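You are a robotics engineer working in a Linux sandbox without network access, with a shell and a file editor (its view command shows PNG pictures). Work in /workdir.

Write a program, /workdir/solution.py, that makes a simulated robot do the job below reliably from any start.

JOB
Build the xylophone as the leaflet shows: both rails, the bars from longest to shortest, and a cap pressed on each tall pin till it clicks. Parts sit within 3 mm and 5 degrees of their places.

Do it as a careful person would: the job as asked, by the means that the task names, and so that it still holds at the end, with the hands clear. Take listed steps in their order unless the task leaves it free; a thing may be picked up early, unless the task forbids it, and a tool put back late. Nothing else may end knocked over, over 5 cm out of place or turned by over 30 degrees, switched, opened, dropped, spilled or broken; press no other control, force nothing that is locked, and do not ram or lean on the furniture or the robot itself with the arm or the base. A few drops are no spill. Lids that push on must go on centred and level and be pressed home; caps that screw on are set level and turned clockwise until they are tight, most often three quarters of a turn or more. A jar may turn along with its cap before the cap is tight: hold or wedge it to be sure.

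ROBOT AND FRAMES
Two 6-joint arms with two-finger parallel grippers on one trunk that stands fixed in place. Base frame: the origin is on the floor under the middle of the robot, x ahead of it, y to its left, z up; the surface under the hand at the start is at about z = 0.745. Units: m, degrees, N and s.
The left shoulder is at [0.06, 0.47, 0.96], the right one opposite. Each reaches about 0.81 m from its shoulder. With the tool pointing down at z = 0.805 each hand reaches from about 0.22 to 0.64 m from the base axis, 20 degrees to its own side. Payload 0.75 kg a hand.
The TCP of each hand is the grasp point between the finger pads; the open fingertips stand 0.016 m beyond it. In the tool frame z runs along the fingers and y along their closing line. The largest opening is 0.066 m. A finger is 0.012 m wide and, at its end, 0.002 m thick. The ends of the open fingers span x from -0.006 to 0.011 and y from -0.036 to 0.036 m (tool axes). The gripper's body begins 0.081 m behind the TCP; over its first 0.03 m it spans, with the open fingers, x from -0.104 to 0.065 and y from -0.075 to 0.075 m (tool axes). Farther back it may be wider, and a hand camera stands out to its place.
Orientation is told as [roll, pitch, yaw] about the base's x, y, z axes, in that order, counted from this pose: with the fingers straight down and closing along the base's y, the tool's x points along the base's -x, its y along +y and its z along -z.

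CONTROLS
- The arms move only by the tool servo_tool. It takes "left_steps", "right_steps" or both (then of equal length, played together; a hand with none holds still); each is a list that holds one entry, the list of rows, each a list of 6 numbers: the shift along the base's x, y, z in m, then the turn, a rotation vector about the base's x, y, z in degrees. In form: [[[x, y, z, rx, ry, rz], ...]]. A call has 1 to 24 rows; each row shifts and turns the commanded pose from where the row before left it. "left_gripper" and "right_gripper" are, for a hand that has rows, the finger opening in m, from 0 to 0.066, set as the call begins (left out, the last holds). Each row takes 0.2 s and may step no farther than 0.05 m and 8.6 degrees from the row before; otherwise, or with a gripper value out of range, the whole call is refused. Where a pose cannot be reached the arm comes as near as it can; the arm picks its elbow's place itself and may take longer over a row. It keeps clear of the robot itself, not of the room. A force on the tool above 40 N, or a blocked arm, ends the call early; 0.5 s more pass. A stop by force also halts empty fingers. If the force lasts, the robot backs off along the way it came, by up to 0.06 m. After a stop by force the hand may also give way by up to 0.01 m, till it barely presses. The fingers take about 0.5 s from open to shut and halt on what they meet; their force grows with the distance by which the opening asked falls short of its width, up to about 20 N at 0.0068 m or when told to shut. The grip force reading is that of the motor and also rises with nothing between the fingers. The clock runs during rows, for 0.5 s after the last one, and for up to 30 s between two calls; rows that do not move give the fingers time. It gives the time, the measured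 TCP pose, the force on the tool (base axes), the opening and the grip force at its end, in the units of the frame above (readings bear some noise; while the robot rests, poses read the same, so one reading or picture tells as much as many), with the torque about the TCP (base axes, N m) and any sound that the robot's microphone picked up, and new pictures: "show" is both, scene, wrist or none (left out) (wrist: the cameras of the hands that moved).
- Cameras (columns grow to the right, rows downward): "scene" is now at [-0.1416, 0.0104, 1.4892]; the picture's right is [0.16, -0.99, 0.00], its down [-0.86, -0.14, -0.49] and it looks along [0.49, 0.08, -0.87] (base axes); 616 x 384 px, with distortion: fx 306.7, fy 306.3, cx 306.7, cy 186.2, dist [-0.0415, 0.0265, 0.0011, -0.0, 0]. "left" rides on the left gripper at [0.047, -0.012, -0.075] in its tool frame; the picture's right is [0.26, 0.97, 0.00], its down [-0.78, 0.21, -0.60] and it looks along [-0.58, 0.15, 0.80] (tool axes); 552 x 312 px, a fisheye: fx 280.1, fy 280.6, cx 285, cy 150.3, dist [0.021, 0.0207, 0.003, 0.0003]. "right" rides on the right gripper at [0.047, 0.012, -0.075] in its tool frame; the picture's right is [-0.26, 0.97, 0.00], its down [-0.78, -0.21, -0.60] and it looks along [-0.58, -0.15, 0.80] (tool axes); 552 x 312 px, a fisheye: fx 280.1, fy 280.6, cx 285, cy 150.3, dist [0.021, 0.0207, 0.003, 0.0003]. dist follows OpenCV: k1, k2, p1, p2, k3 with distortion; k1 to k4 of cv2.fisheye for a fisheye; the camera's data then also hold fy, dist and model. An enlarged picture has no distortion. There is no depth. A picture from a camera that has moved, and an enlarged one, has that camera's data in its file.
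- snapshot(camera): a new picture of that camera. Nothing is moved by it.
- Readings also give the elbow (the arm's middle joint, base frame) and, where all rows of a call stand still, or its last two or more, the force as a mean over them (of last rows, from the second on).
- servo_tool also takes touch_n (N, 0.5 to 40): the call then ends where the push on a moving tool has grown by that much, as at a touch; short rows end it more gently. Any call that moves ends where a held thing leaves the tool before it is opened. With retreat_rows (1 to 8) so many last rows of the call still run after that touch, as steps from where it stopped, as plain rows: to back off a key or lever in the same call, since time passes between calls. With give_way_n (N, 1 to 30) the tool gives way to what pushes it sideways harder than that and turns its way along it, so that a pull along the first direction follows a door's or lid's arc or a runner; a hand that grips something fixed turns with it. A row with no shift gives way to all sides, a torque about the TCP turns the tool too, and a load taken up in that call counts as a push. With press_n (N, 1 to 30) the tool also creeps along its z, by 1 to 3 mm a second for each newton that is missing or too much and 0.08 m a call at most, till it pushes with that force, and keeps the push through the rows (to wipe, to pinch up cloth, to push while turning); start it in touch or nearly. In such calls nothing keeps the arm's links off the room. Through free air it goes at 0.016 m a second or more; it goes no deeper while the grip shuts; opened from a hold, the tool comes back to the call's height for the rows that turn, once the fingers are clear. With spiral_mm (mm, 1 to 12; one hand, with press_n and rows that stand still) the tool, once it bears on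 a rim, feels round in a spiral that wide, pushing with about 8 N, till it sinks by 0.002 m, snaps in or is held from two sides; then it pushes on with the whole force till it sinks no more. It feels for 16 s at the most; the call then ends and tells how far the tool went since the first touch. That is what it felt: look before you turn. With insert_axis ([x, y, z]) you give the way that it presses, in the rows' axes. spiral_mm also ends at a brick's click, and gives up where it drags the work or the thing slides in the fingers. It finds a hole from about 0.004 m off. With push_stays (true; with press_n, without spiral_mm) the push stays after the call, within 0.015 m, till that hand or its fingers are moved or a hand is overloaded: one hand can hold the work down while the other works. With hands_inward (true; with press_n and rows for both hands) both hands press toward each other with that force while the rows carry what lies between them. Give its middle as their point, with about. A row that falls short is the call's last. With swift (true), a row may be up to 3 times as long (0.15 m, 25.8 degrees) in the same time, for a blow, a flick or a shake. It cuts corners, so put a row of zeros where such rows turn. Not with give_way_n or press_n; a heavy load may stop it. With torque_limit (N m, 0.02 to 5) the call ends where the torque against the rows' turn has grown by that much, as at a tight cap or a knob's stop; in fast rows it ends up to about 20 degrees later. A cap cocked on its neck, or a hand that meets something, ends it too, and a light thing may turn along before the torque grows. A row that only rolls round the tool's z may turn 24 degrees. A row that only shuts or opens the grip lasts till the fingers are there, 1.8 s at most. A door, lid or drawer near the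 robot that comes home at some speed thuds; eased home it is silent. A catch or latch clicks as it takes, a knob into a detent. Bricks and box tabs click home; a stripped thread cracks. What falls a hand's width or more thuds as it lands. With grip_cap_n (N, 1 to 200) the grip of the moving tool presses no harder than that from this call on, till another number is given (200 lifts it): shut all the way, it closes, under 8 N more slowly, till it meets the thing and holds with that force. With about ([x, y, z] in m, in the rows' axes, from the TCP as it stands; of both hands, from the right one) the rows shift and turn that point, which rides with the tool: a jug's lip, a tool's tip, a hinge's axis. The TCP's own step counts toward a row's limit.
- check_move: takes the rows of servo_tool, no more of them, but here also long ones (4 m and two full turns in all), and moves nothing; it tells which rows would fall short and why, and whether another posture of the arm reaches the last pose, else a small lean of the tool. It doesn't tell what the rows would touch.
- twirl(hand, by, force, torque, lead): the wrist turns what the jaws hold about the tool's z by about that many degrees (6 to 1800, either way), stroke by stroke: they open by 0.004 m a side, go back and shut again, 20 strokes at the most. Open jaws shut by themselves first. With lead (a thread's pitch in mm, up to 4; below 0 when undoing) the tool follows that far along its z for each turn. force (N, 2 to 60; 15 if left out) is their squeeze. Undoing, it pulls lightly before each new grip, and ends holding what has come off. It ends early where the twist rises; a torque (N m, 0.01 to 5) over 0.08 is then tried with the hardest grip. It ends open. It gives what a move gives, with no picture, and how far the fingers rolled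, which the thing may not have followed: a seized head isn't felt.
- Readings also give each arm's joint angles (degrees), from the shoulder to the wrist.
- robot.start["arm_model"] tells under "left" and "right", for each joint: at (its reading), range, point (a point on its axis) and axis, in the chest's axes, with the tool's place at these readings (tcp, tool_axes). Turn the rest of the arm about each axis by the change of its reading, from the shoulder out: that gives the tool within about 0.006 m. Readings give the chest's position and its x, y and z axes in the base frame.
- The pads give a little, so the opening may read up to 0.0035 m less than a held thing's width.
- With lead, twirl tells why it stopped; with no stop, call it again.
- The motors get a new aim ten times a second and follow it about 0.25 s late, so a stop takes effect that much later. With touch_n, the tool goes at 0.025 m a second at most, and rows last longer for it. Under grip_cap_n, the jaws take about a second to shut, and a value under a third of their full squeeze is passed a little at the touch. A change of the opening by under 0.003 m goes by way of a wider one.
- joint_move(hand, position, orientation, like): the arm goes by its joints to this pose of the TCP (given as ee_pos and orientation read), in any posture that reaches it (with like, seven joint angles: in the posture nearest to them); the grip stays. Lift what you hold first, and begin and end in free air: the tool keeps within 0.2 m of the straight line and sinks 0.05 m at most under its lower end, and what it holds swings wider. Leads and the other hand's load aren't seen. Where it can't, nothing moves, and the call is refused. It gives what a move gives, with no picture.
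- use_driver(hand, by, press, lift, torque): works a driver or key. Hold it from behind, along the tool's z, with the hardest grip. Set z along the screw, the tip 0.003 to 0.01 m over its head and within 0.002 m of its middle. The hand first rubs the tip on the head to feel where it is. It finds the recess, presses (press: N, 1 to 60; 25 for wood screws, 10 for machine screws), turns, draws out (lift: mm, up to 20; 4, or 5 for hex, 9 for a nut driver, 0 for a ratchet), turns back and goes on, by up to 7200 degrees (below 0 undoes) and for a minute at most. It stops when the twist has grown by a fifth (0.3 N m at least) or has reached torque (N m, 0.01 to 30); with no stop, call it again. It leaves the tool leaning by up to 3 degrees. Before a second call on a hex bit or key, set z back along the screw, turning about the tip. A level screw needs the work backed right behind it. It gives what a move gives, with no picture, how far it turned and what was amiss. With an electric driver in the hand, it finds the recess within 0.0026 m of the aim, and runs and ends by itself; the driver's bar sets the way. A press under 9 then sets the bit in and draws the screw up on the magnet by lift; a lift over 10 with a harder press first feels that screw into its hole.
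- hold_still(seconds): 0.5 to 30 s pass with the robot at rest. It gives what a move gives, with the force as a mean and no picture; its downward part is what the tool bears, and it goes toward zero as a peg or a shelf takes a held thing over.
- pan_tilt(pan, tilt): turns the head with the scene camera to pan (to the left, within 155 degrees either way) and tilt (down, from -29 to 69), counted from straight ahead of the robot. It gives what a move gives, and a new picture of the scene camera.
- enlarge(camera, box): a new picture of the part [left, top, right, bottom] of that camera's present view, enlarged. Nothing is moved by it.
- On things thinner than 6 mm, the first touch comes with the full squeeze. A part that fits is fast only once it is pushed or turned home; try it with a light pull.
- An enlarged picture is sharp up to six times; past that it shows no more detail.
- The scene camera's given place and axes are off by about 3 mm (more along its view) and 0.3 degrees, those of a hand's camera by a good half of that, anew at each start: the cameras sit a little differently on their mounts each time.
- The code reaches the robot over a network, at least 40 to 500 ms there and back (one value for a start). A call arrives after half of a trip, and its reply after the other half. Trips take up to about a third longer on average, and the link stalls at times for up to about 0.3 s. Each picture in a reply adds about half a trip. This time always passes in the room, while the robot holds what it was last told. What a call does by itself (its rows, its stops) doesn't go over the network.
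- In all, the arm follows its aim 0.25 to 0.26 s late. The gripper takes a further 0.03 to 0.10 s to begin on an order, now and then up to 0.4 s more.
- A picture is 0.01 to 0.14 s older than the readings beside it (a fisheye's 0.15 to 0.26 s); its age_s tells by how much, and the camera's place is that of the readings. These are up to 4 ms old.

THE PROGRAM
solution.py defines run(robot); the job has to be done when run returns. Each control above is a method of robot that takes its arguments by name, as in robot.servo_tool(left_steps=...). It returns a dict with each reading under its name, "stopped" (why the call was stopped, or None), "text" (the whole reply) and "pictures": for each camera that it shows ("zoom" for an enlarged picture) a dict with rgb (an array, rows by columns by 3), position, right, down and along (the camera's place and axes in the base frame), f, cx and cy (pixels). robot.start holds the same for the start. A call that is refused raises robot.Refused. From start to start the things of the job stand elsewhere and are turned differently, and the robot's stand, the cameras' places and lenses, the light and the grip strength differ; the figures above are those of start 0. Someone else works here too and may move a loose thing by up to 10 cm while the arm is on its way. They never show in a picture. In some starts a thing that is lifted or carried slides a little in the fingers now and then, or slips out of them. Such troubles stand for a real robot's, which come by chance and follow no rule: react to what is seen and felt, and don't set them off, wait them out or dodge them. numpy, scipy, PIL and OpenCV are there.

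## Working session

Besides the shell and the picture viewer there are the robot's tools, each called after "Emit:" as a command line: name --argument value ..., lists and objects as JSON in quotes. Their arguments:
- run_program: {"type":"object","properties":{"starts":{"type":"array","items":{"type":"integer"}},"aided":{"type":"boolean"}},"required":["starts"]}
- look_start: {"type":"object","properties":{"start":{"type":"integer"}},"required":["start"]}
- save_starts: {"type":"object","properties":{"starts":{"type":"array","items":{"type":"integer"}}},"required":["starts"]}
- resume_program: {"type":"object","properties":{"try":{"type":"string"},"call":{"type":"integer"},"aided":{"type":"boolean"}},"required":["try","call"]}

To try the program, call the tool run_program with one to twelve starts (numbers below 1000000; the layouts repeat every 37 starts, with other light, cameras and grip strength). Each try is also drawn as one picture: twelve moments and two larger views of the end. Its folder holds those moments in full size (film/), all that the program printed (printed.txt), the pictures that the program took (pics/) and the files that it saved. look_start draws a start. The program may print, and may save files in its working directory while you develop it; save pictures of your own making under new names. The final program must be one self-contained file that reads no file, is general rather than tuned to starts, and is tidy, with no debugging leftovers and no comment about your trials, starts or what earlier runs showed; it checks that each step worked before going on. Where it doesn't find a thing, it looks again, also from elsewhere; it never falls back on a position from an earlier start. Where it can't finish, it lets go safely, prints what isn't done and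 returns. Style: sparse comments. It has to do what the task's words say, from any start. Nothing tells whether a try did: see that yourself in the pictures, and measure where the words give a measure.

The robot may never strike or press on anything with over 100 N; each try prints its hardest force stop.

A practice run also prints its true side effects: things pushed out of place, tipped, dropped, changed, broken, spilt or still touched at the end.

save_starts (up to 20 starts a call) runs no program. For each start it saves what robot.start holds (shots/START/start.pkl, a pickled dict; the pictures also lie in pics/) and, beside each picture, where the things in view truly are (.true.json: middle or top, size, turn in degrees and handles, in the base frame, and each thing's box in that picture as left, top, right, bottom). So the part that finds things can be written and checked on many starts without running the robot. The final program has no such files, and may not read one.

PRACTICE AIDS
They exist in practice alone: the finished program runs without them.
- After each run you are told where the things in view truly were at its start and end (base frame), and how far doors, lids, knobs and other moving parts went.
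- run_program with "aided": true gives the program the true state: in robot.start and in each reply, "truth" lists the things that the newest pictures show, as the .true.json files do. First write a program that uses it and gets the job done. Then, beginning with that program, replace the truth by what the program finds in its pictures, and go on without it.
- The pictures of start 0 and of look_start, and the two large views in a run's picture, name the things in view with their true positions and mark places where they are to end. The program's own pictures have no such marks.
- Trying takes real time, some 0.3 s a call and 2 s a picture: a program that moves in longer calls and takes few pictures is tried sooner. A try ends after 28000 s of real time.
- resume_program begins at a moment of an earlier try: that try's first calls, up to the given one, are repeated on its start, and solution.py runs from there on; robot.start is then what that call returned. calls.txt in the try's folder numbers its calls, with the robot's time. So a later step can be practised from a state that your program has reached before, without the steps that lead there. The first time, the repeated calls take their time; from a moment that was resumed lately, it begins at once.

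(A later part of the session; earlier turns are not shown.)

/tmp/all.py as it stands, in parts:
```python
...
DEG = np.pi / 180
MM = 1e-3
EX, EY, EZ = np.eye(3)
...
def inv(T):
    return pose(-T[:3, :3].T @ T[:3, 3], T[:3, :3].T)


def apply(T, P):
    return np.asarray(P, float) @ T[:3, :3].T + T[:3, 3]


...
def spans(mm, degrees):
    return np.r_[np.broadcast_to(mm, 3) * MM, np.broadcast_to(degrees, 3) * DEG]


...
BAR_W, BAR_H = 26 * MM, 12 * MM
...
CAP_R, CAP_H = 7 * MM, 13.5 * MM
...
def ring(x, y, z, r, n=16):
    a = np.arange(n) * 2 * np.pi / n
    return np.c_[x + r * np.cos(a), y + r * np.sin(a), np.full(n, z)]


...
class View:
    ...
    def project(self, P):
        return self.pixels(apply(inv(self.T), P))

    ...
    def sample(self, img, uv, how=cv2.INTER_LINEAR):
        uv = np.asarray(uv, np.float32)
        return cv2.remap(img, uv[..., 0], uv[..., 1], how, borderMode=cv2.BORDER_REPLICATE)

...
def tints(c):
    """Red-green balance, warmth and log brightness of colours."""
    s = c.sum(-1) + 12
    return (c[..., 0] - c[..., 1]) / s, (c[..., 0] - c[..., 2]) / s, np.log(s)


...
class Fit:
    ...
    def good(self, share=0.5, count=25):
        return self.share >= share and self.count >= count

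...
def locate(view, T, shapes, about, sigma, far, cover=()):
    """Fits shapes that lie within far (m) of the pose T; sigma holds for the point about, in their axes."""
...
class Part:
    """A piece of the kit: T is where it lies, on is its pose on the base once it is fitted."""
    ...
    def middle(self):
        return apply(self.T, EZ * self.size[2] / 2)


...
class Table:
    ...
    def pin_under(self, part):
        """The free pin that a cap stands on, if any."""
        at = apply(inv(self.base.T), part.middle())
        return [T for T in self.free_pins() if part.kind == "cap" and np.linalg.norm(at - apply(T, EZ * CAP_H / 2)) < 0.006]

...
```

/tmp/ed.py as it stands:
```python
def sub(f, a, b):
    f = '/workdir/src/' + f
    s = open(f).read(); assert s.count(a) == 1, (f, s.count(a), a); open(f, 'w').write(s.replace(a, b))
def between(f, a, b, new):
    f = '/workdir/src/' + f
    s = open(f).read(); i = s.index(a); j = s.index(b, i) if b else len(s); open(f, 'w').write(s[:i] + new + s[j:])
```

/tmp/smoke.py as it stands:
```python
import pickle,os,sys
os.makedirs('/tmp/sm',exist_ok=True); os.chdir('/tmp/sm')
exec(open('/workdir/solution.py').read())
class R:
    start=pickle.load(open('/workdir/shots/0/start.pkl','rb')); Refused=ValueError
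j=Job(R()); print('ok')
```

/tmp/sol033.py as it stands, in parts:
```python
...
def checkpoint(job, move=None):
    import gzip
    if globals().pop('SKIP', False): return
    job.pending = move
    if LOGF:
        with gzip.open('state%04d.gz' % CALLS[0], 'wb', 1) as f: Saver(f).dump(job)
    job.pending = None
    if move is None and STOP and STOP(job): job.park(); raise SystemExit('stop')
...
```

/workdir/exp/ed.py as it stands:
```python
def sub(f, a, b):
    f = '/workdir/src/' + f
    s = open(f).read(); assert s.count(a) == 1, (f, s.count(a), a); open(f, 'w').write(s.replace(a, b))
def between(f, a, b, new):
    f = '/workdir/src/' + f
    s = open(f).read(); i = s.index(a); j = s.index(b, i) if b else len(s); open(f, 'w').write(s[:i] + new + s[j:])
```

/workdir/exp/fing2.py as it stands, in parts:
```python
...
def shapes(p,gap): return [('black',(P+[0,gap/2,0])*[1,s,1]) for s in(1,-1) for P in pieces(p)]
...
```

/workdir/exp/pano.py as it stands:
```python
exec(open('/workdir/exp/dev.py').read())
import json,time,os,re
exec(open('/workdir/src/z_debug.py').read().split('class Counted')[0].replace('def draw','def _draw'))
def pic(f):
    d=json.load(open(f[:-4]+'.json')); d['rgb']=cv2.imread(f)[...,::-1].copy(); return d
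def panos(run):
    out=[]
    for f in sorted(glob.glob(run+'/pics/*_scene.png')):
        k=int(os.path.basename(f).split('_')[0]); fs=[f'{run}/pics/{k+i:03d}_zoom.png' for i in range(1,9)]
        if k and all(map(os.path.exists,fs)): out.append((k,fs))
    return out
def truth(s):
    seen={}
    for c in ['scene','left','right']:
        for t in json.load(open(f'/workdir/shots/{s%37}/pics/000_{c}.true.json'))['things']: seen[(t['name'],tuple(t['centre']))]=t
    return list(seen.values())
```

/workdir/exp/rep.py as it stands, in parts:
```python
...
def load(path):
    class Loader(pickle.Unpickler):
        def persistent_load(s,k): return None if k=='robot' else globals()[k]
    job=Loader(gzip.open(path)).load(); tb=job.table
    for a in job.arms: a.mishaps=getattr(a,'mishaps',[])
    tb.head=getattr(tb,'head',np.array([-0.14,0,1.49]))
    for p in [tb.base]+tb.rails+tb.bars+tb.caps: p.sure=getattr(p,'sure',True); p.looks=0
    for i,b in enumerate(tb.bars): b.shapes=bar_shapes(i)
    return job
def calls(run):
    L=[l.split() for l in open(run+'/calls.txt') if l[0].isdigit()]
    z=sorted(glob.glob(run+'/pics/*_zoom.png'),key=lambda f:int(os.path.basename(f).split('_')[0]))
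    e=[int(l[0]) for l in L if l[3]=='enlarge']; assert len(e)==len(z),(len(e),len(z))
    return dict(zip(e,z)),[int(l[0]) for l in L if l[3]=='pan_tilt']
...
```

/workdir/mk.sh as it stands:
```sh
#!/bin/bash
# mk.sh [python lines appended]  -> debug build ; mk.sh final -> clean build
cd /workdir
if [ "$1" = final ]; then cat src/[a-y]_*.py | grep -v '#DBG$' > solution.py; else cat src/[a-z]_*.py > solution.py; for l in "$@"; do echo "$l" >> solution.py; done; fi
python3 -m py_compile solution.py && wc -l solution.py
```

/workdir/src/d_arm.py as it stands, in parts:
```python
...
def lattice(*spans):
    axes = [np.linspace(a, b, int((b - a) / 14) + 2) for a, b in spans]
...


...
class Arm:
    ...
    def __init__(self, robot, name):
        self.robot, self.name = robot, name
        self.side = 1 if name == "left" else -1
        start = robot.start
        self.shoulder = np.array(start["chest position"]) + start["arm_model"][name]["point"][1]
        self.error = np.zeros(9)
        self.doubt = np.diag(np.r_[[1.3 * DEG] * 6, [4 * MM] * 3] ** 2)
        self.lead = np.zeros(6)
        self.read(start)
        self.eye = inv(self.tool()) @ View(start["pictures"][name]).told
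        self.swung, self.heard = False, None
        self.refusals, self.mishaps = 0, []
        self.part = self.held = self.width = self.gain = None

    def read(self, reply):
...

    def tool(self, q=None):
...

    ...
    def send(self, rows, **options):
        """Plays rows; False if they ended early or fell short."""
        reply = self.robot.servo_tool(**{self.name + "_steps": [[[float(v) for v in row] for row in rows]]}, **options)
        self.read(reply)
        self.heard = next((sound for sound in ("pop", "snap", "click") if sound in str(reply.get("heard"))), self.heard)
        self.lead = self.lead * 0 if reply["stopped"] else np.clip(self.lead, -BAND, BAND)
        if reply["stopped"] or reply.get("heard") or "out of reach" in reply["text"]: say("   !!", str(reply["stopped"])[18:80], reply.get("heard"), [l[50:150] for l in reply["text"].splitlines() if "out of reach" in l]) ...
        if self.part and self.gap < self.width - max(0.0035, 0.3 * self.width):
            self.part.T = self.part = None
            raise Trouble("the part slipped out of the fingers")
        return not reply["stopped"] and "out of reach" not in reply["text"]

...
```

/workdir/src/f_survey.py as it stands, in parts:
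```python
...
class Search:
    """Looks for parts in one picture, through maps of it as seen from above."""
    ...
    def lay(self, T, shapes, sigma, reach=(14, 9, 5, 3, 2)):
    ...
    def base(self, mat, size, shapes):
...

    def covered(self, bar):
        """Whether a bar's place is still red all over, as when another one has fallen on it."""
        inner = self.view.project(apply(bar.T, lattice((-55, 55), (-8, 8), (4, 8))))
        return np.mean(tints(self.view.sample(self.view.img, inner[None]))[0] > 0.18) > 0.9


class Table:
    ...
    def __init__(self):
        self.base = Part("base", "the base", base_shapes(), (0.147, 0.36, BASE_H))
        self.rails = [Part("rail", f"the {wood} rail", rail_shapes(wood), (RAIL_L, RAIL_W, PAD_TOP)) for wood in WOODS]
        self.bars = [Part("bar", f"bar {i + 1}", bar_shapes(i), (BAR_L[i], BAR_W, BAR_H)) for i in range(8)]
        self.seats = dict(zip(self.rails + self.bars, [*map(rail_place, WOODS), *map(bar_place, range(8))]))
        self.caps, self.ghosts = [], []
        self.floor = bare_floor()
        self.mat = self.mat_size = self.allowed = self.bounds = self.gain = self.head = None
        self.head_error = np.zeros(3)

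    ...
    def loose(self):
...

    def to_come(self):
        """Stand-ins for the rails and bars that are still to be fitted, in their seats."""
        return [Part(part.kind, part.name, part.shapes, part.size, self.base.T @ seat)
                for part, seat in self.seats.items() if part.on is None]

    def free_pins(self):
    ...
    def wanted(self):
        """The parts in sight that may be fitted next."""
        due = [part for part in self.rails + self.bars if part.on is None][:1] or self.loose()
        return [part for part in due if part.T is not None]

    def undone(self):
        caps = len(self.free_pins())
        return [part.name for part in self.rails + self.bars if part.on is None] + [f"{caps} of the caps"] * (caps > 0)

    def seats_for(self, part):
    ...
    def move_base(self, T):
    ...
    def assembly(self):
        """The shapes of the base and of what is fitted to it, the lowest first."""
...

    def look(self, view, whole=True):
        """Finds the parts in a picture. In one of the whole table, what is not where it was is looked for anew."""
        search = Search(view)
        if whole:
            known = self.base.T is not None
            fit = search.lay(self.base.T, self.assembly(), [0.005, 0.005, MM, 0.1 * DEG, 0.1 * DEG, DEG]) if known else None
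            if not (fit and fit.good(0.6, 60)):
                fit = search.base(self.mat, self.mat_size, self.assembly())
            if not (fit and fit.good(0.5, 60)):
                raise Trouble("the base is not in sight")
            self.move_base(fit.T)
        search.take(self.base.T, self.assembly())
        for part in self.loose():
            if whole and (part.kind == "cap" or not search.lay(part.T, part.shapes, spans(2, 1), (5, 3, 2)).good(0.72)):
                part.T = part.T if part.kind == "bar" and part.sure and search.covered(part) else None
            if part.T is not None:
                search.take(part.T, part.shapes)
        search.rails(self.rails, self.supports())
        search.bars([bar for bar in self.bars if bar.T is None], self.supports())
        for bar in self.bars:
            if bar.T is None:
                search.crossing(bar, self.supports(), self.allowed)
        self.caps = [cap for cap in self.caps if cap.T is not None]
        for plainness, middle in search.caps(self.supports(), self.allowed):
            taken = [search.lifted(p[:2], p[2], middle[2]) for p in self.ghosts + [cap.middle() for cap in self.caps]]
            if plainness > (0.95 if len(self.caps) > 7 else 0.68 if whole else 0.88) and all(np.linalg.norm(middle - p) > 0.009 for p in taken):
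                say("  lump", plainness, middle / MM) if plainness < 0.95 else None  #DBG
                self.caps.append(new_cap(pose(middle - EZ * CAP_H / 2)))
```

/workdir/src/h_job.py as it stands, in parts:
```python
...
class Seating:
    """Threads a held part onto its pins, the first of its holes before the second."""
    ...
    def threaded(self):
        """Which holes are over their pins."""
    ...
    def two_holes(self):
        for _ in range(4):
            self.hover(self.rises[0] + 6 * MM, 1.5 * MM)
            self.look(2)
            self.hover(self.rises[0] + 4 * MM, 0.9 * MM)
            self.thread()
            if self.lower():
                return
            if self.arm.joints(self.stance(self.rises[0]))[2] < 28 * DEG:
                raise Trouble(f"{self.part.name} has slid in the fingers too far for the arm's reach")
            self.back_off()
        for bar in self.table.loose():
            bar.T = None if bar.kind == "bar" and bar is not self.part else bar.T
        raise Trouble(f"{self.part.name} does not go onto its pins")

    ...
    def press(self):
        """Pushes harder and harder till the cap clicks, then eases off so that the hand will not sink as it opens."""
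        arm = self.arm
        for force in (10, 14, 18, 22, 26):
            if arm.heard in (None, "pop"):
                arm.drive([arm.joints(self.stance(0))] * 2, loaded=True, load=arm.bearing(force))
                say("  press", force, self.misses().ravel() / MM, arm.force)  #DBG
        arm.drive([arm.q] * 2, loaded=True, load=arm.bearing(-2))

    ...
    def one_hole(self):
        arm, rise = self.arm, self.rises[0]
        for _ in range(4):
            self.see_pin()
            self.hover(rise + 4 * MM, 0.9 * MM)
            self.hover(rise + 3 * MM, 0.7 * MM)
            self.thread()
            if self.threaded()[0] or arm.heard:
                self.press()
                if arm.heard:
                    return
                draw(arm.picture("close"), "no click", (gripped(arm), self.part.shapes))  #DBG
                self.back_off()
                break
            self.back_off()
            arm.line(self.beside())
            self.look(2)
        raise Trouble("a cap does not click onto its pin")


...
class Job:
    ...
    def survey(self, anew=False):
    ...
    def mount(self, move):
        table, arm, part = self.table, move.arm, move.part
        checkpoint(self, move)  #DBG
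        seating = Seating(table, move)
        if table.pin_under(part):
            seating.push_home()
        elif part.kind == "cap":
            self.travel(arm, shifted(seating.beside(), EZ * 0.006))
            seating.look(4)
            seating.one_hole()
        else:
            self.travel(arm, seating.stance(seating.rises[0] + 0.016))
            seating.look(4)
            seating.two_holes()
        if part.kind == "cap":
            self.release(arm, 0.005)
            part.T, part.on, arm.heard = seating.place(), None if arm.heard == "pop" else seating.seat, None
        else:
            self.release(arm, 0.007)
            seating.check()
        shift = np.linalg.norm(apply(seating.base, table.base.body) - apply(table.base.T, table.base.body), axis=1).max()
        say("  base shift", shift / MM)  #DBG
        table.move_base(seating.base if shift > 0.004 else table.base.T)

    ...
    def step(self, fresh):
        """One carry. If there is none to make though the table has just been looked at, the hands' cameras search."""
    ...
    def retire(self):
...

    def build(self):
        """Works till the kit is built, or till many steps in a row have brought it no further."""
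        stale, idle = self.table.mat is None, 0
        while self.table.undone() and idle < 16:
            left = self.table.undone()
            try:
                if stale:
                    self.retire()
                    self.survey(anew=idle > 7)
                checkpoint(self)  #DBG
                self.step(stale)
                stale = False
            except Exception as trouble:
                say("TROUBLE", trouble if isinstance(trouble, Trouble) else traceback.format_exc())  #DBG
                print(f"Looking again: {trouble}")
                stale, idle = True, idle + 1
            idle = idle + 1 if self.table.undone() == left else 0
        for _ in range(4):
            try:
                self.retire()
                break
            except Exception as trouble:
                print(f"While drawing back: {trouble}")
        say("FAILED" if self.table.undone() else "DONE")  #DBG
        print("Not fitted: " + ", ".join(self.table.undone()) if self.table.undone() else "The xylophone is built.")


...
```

```bash
cd /workdir; cat > /tmp/e2.py <<'E'
exec(open('/workdir/exp/ed.py').read())
sub('d_arm.py','''        self.swung, self.heard = False, None
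        self.refusals, self.mishaps = 0, []
''','''        self.swung = self.clicked = False
        self.refusals, self.mishaps, self.pops = 0, [], []
''')
sub('d_arm.py','''        self.heard = next((sound for sound in ("pop", "snap", "click") if sound in str(reply.get("heard"))), self.heard)
''','''        heard = str(reply.get("heard"))
        self.clicked |= "snap" in heard or "click" in heard
        self.pops += [self.tool()[:3, 3]] * ("pop" in heard)
''')
sub('h_job.py','if arm.heard in (None, "pop"):','if not arm.clicked:')
sub('h_job.py','''            if self.threaded()[0] or arm.heard:
                self.press()
                if arm.heard:
''','''            if self.threaded()[0] or arm.clicked:
                self.press()
                if arm.clicked:
''')
sub('h_job.py','''        seating = Seating(table, move)
''','''        seating, arm.clicked = Seating(table, move), False
''')
sub('h_job.py','''            part.T, part.on, arm.heard = seating.place(), None if arm.heard == "pop" else seating.seat, None
''','''            part.T, part.on = seating.place(), seating.seat
''')
between('h_job.py','    def build(self):','        for _ in range(4):\n            try:\n                self.retire()','''    def heed(self):
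        """A pop tells that the cap nearest to the hand has come loose. True if there was one."""
        pops = [place for arm in self.arms for place in arm.pops]
        for place in pops:
            fitted = [cap for cap in self.table.caps if cap.on is not None]
            if fitted:
                min(fitted, key=lambda cap: np.linalg.norm(cap.middle() - place)).on = None
        for arm in self.arms:
            arm.pops = []
        return bool(pops)

    def build(self):
        """Works till a last look shows the kit built, or till many steps in a row have brought it no further."""
        table, stale, idle = self.table, self.table.mat is None, 0
        fewest = table.steps_left()
        while idle < 16:
            try:
                stale = self.heed() or stale or not table.steps_left()
                if stale:
                    self.retire()
                    self.survey(anew=idle > 7)
                    if not table.steps_left():
                        break
                checkpoint(self)  #DBG
                self.step(stale)
                stale = False
            except Exception as trouble:
                say("TROUBLE", trouble if isinstance(trouble, Trouble) else traceback.format_exc())  #DBG
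                print(f"Looking again: {trouble}")
                stale, idle = True, idle + 1
            idle = 0 if table.steps_left() < fewest else idle + 1
            fewest = min(fewest, table.steps_left())
''')
sub('h_job.py','''        say("FAILED" if self.table.undone() else "DONE")  #DBG
        print("Not fitted: " + ", ".join(self.table.undone()) if self.table.undone() else "The xylophone is built.")
''','''        say("FAILED" if table.undone() else "DONE", table.undone())  #DBG
        print("Not fitted: " + ", ".join(table.undone()) if table.undone() else "The xylophone is built.")
''')
sub('f_survey.py','''    def undone(self):
        caps = len(self.free_pins())
        return [part.name for part in self.rails + self.bars if part.on is None] + [f"{caps} of the caps"] * (caps > 0)
''','''    def steps_left(self):
        return len(self.to_fit()) + len(self.free_pins())

    def undone(self):
        caps = len(self.free_pins())
        return [part.name for part in self.to_fit() + self.askew] + [f"{caps} of the caps"] * (caps > 0)
''')
sub('f_survey.py','''    def to_come(self):
        """Stand-ins for the rails and bars that are still to be fitted, in their seats."""
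        return [Part(part.kind, part.name, part.shapes, part.size, self.base.T @ seat)
                for part, seat in self.seats.items() if part.on is None]
''','''    def to_fit(self):
        return [part for part in self.rails + self.bars if part.on is None]

    def to_come(self):
        """Stand-ins for the rails and bars that are still to be fitted, in their seats."""
        return [Part(part.kind, part.name, part.shapes, part.size, self.base.T @ self.seats[part]) for part in self.to_fit()]
''')
sub('f_survey.py','due = [part for part in self.rails + self.bars if part.on is None][:1] or self.loose()','due = self.to_fit()[:1] or self.loose()')
sub('f_survey.py','self.caps, self.ghosts = [], []','self.caps, self.ghosts, self.askew = [], [], []')
sub('f_survey.py','''    def covered(self, bar):
        """Whether a bar's place is still red all over, as when another one has fallen on it."""
        inner = self.view.project(apply(bar.T, lattice((-55, 55), (-8, 8), (4, 8))))
        return np.mean(tints(self.view.sample(self.view.img, inner[None]))[0] > 0.18) > 0.9
''','''    def redness(self, part):
        """How much of the part's place looks like a bar."""
        inner = ring(0, 0, 10 * MM, 3 * MM) if part.kind == "cap" else lattice((-55, 55), (-8, 8), (4, 8))
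        return np.mean(tints(self.view.sample(self.view.img, self.view.project(apply(part.T, inner))[None]))[0] > 0.18)

    def in_seat(self, bar):
        """False if a fitted bar is plainly gone, or plainly lies elsewhere."""
        fit = locate(self.view, bar.T, bar.shapes[:1], EZ * BAR_H / 2, spans([8, 8, 0.5], [0.5, 0.5, 8]), 9 * MM)
        holes = np.outer([-1, 1], EX) * 0.277 * bar.size[0]
        off = np.linalg.norm(apply(fit.T, holes) - apply(bar.T, holes), axis=1).max()
        say("  in seat", bar.name, self.redness(bar), fit.share, fit.count, off / MM)  #DBG
        return self.redness(bar) > 0.4 and not (fit.good(0.6) and off > 5 * MM)
''')
sub('f_survey.py','part.sure and search.covered(part) else None','part.sure and search.redness(part) > 0.9 else None')
sub('f_survey.py','''            self.move_base(fit.T)
        search.take''','''            self.move_base(fit.T)
            self.inspect(search)
        search.take''')
sub('f_survey.py','''    def look(self, view, whole=True):''','''    def inspect(self, search):
        """Looks anew for fitted parts that have left their seats; a bar that a cap holds down is only noted."""
        for cap in self.caps:
            say("  in seat cap", search.redness(cap)) if cap.on is not None else None  #DBG
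            if cap.on is not None and search.redness(cap) > 0.5:
                cap.T = cap.on = None
        self.askew = []
        for bar, pin in zip(self.bars, map(cap_place, range(8))):
            if bar.on is None or search.in_seat(bar):
                continue
            if any(np.allclose(pin, free) for free in self.free_pins()):
                bar.T = bar.on = None
            else:
                self.askew.append(bar)

    def look(self, view, whole=True):''')
E
python3 /tmp/e2.py; ./mk.sh >/dev/null; sed -i 's/a.mishaps=getattr(a,.mishaps.,\[\])/a.mishaps=getattr(a,"mishaps",[]); a.pops=[]/; s/    tb.head=getattr/    tb.askew=[]; tb.head=getattr/' exp/rep.py
cat > exp/insp.py <<'E'
exec(open('/workdir/exp/rep.py').read())
for run in sorted(sum((glob.glob('/workdir/runs/'+p) for p in sys.argv[1:]),[])):
    try: P,pans=calls(run)
    except Exception as e: print(run,'skip'); continue
    for c in pans[1:]:
        try: tb,v=survey(run,c)
        except Exception as e: continue
        if not any(b.on is not None for b in tb.bars): continue
        s=Search(v); fit=s.lay(tb.base.T,tb.assembly(),[0.005,0.005,MM,0.1*DEG,0.1*DEG,DEG])
        if not fit.good(.5,60): print(run[-12:],c,'base lost'); continue
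        tb.move_base(fit.T); out=[]
        say=lambda *a: out.append(a)
        n=len(tb.free_pins()); fitted=[b for b in tb.bars if b.on is not None]
        tb.inspect(s)
        b=np.array([a[2:] for a in out if a[0]=='  in seat']); cp=[a[1] for a in out if 'cap' in a[0]]
        print(run[-12:],c,'base %.2f'%fit.share,len(b),'bars red>=%.2f share>=%.2f off<=%.1f'%(b[:,0].min(),b[:,1].min(),b[:,3].max()),len(cp),'caps red<=%.2f'%max(cp,default=0),
          'OUT',[x.name for x in fitted if x.on is None],[x.name for x in tb.askew],len(tb.free_pins())-n,flush=True)
E
timeout 560 python3 exp/insp.py '036*' '033*' '032*' | awk '{print}' | cut -c1-140 | awk '!seen[$1 $5 $10 $14 $15 $16]++' | head -120
```

```text
/032_start39 161 base 0.87 2 bars red>=0.98 share>=0.93 off<=0.5 0 caps red<=0.00 OUT [] [] 0
/032_start39 420 base 0.86 8 bars red>=0.96 share>=0.88 off<=0.8 0 caps red<=0.00 OUT [] [] 0
/032_start41 472 base 0.85 8 bars red>=0.89 share>=0.89 off<=1.2 4 caps red<=0.00 OUT [] [] 0
/032_start44 332 base 0.83 6 bars red>=0.96 share>=0.87 off<=2.2 0 caps red<=0.00 OUT [] [] 0
/032_start45 147 base 0.86 2 bars red>=0.98 share>=0.91 off<=0.9 0 caps red<=0.00 OUT [] [] 0
/032_start45 419 base 0.84 8 bars red>=0.93 share>=0.82 off<=1.2 1 caps red<=0.00 OUT [] [] 0
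/032_start47 373 base 0.82 8 bars red>=0.94 share>=0.92 off<=1.0 0 caps red<=0.00 OUT [] [] 0
/032_start47 561 base 0.88 8 bars red>=0.87 share>=0.90 off<=1.4 7 caps red<=0.00 OUT [] [] 0
/033_start38 225 base 0.90 2 bars red>=1.00 share>=0.99 off<=0.6 0 caps red<=0.00 OUT [] [] 0
/033_start38 279 base 0.88 3 bars red>=1.00 share>=0.94 off<=1.0 0 caps red<=0.00 OUT [] [] 0
/033_start38 342 base 0.87 4 bars red>=1.00 share>=0.89 off<=1.0 0 caps red<=0.00 OUT [] [] 0
/033_start38 581 base 0.82 8 bars red>=0.91 share>=0.83 off<=1.6 2 caps red<=0.00 OUT [] [] 0
/033_start38 633 base 0.83 8 bars red>=0.91 share>=0.90 off<=1.3 3 caps red<=0.00 OUT [] [] 0
/033_start40 357 base 0.85 6 bars red>=0.96 share>=0.90 off<=1.0 0 caps red<=0.00 OUT [] [] 0
/033_start40 409 base 0.84 7 bars red>=0.96 share>=0.92 off<=1.2 0 caps red<=0.00 OUT [] [] 0
/033_start42 273 base 0.86 4 bars red>=0.98 share>=0.84 off<=0.8 0 caps red<=0.00 OUT [] [] 0
/033_start43 243 base 0.85 3 bars red>=0.98 share>=0.93 off<=1.1 0 caps red<=0.00 OUT [] [] 0
/033_start43 300 base 0.78 4 bars red>=0.98 share>=0.93 off<=1.2 0 caps red<=0.00 OUT [] [] 0
/033_start43 378 base 0.84 6 bars red>=0.94 share>=0.90 off<=0.7 0 caps red<=0.00 OUT [] [] 0
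/033_start43 428 base 0.84 7 bars red>=0.94 share>=0.91 off<=0.7 0 caps red<=0.00 OUT [] [] 0
/033_start47 123 base 0.87 1 bars red>=1.00 share>=0.99 off<=1.7 0 caps red<=0.00 OUT [] [] 0
/033_start47 178 base 0.87 2 bars red>=0.98 share>=0.95 off<=0.6 0 caps red<=0.00 OUT [] [] 0
/033_start47 580 base 0.80 8 bars red>=0.89 share>=0.90 off<=1.3 2 caps red<=0.00 OUT [] [] 0
/033_start76 141 base 0.89 1 bars red>=0.98 share>=0.97 off<=0.7 0 caps red<=0.00 OUT [] [] 0
/033_start76 231 base 0.88 3 bars red>=0.98 share>=0.93 off<=1.1 0 caps red<=0.00 OUT [] [] 0
/033_start76 285 base 0.88 4 bars red>=0.98 share>=0.96 off<=0.8 0 caps red<=0.00 OUT [] [] 0
/033_start76 341 base 0.86 5 bars red>=0.98 share>=0.93 off<=1.2 0 caps red<=0.00 OUT [] [] 0
/033_start76 400 base 0.86 6 bars red>=0.96 share>=0.94 off<=1.3 0 caps red<=0.00 OUT [] [] 0
/033_start76 453 base 0.86 7 bars red>=0.96 share>=0.91 off<=1.3 0 caps red<=0.00 OUT [] [] 0
/033_start76 590 base 0.88 8 bars red>=0.87 share>=0.86 off<=1.2 3 caps red<=0.00 OUT [] [] 0
/033_start76 714 base 0.87 8 bars red>=0.87 share>=0.86 off<=1.4 7 caps red<=0.00 OUT [] [] 0
/033_start78 312 base 0.85 4 bars red>=0.96 share>=0.88 off<=0.8 0 caps red<=0.00 OUT [] [] 0
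/033_start78 461 base 0.79 8 bars red>=0.96 share>=0.74 off<=1.4 0 caps red<=0.00 OUT [] [] 0
/033_start78 556 base 0.79 8 bars red>=0.87 share>=0.77 off<=1.2 3 caps red<=0.00 OUT [] [] 0
/033_start78 662 base 0.79 8 bars red>=0.87 share>=0.78 off<=1.1 6 caps red<=0.00 OUT [] [] 0
/033_start78 716 base 0.80 8 bars red>=0.87 share>=0.79 off<=1.1 7 caps red<=0.00 OUT [] [] 0
/033_start81 222 base 0.88 1 bars red>=0.98 share>=0.98 off<=0.8 0 caps red<=0.00 OUT [] [] 0
/033_start81 310 base 0.87 3 bars red>=1.00 share>=0.94 off<=1.3 0 caps red<=0.00 OUT [] [] 0
/033_start81 615 base 0.81 8 bars red>=0.87 share>=0.88 off<=1.4 4 caps red<=0.00 OUT [] [] 0
/033_start82 196 base 0.80 2 bars red>=0.98 share>=0.82 off<=2.0 0 caps red<=0.00 OUT [] [] 0
/033_start82 250 base 0.80 3 bars red>=0.98 share>=0.84 off<=2.0 0 caps red<=0.00 OUT [] [] 0
/033_start82 440 base 0.76 8 bars red>=0.94 share>=0.78 off<=2.0 0 caps red<=0.00 OUT [] [] 0
/033_start87 135 base 0.88 1 bars red>=0.98 share>=0.86 off<=0.5 0 caps red<=0.00 OUT [] [] 0
/033_start87 187 base 0.88 2 bars red>=0.98 share>=0.92 off<=0.3 0 caps red<=0.00 OUT [] [] 0
/033_start87 283 base 0.88 4 bars red>=0.98 share>=0.93 off<=0.7 0 caps red<=0.00 OUT [] [] 0
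/033_start87 396 base 0.87 7 bars red>=0.94 share>=0.94 off<=0.9 0 caps red<=0.00 OUT [] [] 0
/033_start91 234 base 0.81 1 bars red>=0.98 share>=0.96 off<=0.8 0 caps red<=0.00 OUT [] [] 0
/033_start91 285 base 0.88 2 bars red>=0.98 share>=0.93 off<=1.1 0 caps red<=0.00 OUT [] [] 0
036_start118 427 base 0.84 8 bars red>=0.91 share>=0.93 off<=1.5 2 caps red<=0.00 OUT [] [] 0
036_start119 529 base 0.79 8 bars red>=0.89 share>=0.90 off<=1.8 5 caps red<=0.00 OUT [] [] 0
036_start119 586 base 0.79 8 bars red>=0.89 share>=0.89 off<=1.9 7 caps red<=0.00 OUT [] [] 0
036_start124 401 base 0.76 8 bars red>=0.00 share>=0.00 off<=1.2 1 caps red<=0.00 OUT ['bar 7'] [] 0
036_start124 557 base 0.75 8 bars red>=0.00 share>=0.00 off<=1.7 7 caps red<=0.00 OUT [] ['bar 7'] 0
/036_start49 213 base 0.85 3 bars red>=0.98 share>=0.91 off<=2.4 0 caps red<=0.00 OUT [] [] 0
/036_start49 346 base 0.83 7 bars red>=0.94 share>=0.89 off<=1.6 0 caps red<=0.00 OUT [] [] 0
/036_start49 475 base 0.73 8 bars red>=0.78 share>=0.82 off<=7.9 3 caps red<=0.00 OUT [] ['bar 8'] 0
/036_start53 483 base 0.74 8 bars red>=0.91 share>=0.86 off<=2.1 4 caps red<=0.00 OUT [] [] 0
/036_start53 573 base 0.73 8 bars red>=0.87 share>=0.83 off<=2.4 7 caps red<=0.00 OUT [] [] 0
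/036_start55 450 base lost
/036_start75 763 base 0.85 8 bars red>=0.89 share>=0.93 off<=1.2 7 caps red<=0.00 OUT [] [] 0
/036_start77 291 base 0.86 5 bars red>=0.96 share>=0.92 off<=0.9 0 caps red<=0.00 OUT [] [] 0
/036_start77 524 base 0.80 8 bars red>=0.89 share>=0.91 off<=3.3 4 caps red<=0.00 OUT [] [] 0
/036_start77 618 base 0.82 8 bars red>=0.89 share>=0.91 off<=1.8 7 caps red<=0.00 OUT [] [] 0
/036_start80 301 base 0.88 6 bars red>=0.94 share>=0.93 off<=0.8 0 caps red<=0.00 OUT [] [] 0
/036_start85 197 base 0.87 1 bars red>=0.98 share>=0.96 off<=0.4 0 caps red<=0.00 OUT [] [] 0
```

```bash
cd /workdir; cat > /tmp/onpin.py <<'E'
exec(open('/workdir/exp/rep.py').read())
for run,c in [('032_start47',561),('033_start76',714),('033_start78',716),('036_start119',586),('036_start53',573),('036_start75',763),('036_start77',618),('033_start81',615),('032_start41',472)]:
    tb,v=survey('/workdir/runs/'+run,c)
    n=0
    for cap in tb.caps:
        if cap.on is not None: cap.on=None; n+=1
    tb.look(v)
    d=[np.round(min(np.linalg.norm(apply(inv(tb.base.T),cap.middle())-apply(T,EZ*CAP_H/2)) for T in tb.free_pins())*1000,1) for cap in tb.caps]
    print(run,n,sum(bool(tb.pin_under(c)) for c in tb.caps),len(tb.caps),*d)
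E
python3 /tmp/onpin.py
```

```text
032_start47 7 7 7 0.7 0.6 0.6 0.5 0.6 0.5 0.6
033_start76 7 7 8 236.3 1.0 0.9 1.0 0.9 1.0 0.9 0.9
033_start78 7 7 8 142.5 0.5 1.1 0.6 0.7 0.6 0.9 0.9
036_start119 7 6 6 1.3 0.9 1.2 1.2 1.1 1.0
036_start53 7 6 6 1.6 1.5 1.0 1.5 1.2 1.3
036_start75 7 7 8 128.6 1.0 0.8 0.9 0.3 0.5 0.4 0.8
036_start77 7 6 6 0.4 0.6 0.4 0.6 0.5 0.8
033_start81 4 4 8 358.2 167.9 179.3 0.5 0.4 0.4 0.4 283.0
032_start41 4 4 8 263.8 124.2 1.1 0.7 0.8 0.5 261.8 207.6
```

```bash
cd /workdir; for r in runs/02[7-9]* runs/03*; do awk -v r=$r '/^MOVE/{m=$0} /slipped out|not seen in the fingers/{print r, substr(m,1,100), "|", $0}' $r/log.txt; done | cut -c6-190; echo; for r in runs/02[7-9]* runs/03*; do grep -h "^TROUBLE" $r/log.txt; done | grep -v "test drop" | sed 's/bar [0-9]/bar/; s/the maple rail\|the walnut rail/rail/' | sort | uniq -c | sort -rn | head -30
```

```text
027_start19 MOVE a cap left from 0.386,-0.013,0.756 t0 to seat u-2 z10 l30 c0 gap26 call446 t715 | TROUBLE a cap is not seen in the fingers
027_start19 MOVE a cap left from 0.425,-0.012,0.756 t0 to seat u-2 z10 l30 c0 gap26 call674 t1037 | TROUBLE a cap is not seen in the fingers
027_start19 MOVE a cap left from 0.426,-0.014,0.756 t0 to seat u-2 z10 l30 c0 gap26 call706 t1082 | TROUBLE a cap is not seen in the fingers
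027_start5 MOVE bar 2 left from 0.480,0.274,0.756 t0 to seat u-47 z9 l30 c0 gap38 call168 t317 | TROUBLE the part slipped out of the fingers
028_start0 MOVE bar 2 left from 0.481,0.273,0.756 t0 to seat u-47 z9 l30 c0 gap38 call124 t228 | TROUBLE the part slipped out of the fingers
031_start11 MOVE bar 5 right from 0.566,-0.153,0.801 t28 to 0.41,-0.02,105 u-30 z9 l39 c9 gap50 call394 t746 ske | TROUBLE bar 5 is not seen in the fingers
031_start17 MOVE bar 1 left from 0.611,0.326,0.756 t0 to seat u-49 z9 l30 c0 gap38 call142 t296 | TROUBLE the part slipped out of the fingers
031_start17 MOVE bar 5 right from 0.547,-0.302,0.756 t1 to seat u-40 z9 l30 c0 gap38 call422 t816 | TROUBLE the part slipped out of the fingers
033_start40 MOVE bar 1 left from 0.379,0.386,0.756 t0 to seat u-49 z9 l30 c0 gap38 call131 t292 | TROUBLE bar 1 is not seen in the fingers
033_start40 MOVE bar 1 left from 0.379,0.386,0.756 t0 to seat u-49 z9 l30 c0 gap38 call131 t292 | TROUBLE the part slipped out of the fingers
035_start91 MOVE bar 3 left from 0.361,-0.032,0.756 t0 to seat u-44 z9 l30 c3 gap38 call333 t648 | TROUBLE the part slipped out of the fingers
036_start49 MOVE bar 4 left from 0.412,0.300,0.756 t0 to seat u-42 z9 l30 c0 gap38 call198 t342 | TROUBLE the part slipped out of the fingers
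036_start49 MOVE bar 8 right from 0.456,-0.341,0.756 t0 to seat u-34 z9 l30 c0 gap38 call332 t553 | TROUBLE the part slipped out of the fingers
036_start55 MOVE bar 1 left from 0.579,0.270,0.756 t0 to seat u-49 z9 l30 c0 gap38 call93 t194 | TROUBLE the part slipped out of the fingers
036_start75 MOVE the maple rail left from 0.335,0.131,0.754 t89 to 0.46,0.19,-90 u-21 z28 l0 c5 gap16 call66 t13 | TROUBLE the maple rail is not seen in the fingers
036_start77 MOVE bar 6 right from 0.585,-0.392,0.753 t19 to seat u-38 z9 l25 c3 gap38 call273 t471 | TROUBLE the part slipped out of the fingers

     64 TROUBLE the next part is not found or not in reach
     64 TROUBLE Traceback (most recent call last):
     40 TROUBLE a cap is not where it was
     31 TROUBLE bar is not where it was
     28 TROUBLE the left arm does not get there
     18 TROUBLE the base is not in sight
     10 TROUBLE the part slipped out of the fingers
     10 TROUBLE the fingers are stopped on their way down
      9 TROUBLE the right arm does not get there
      7 TROUBLE a cap does not click home
      6 TROUBLE the base is not where it was
      3 TROUBLE the fingers missed bar
      3 TROUBLE a cap is not seen in the fingers
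      2 TROUBLE bar is not seen in the fingers
      2 TROUBLE bar does not go onto its pins
      2 TROUBLE a cap does not get down to the mat
      1 TROUBLE rail is not seen in the fingers
      1 TROUBLE rail is not seen in its seatawk: fatal: cannot open file `runs/029_start0/log.txt' for reading: No such file or directory
grep: runs/029_start0/log.txt: No such file or directory
```

```bash
cd /workdir; ./mk.sh; python3 /tmp/smoke.py 2>&1 | tail -5
```

```text
2249 solution.py
ok
```

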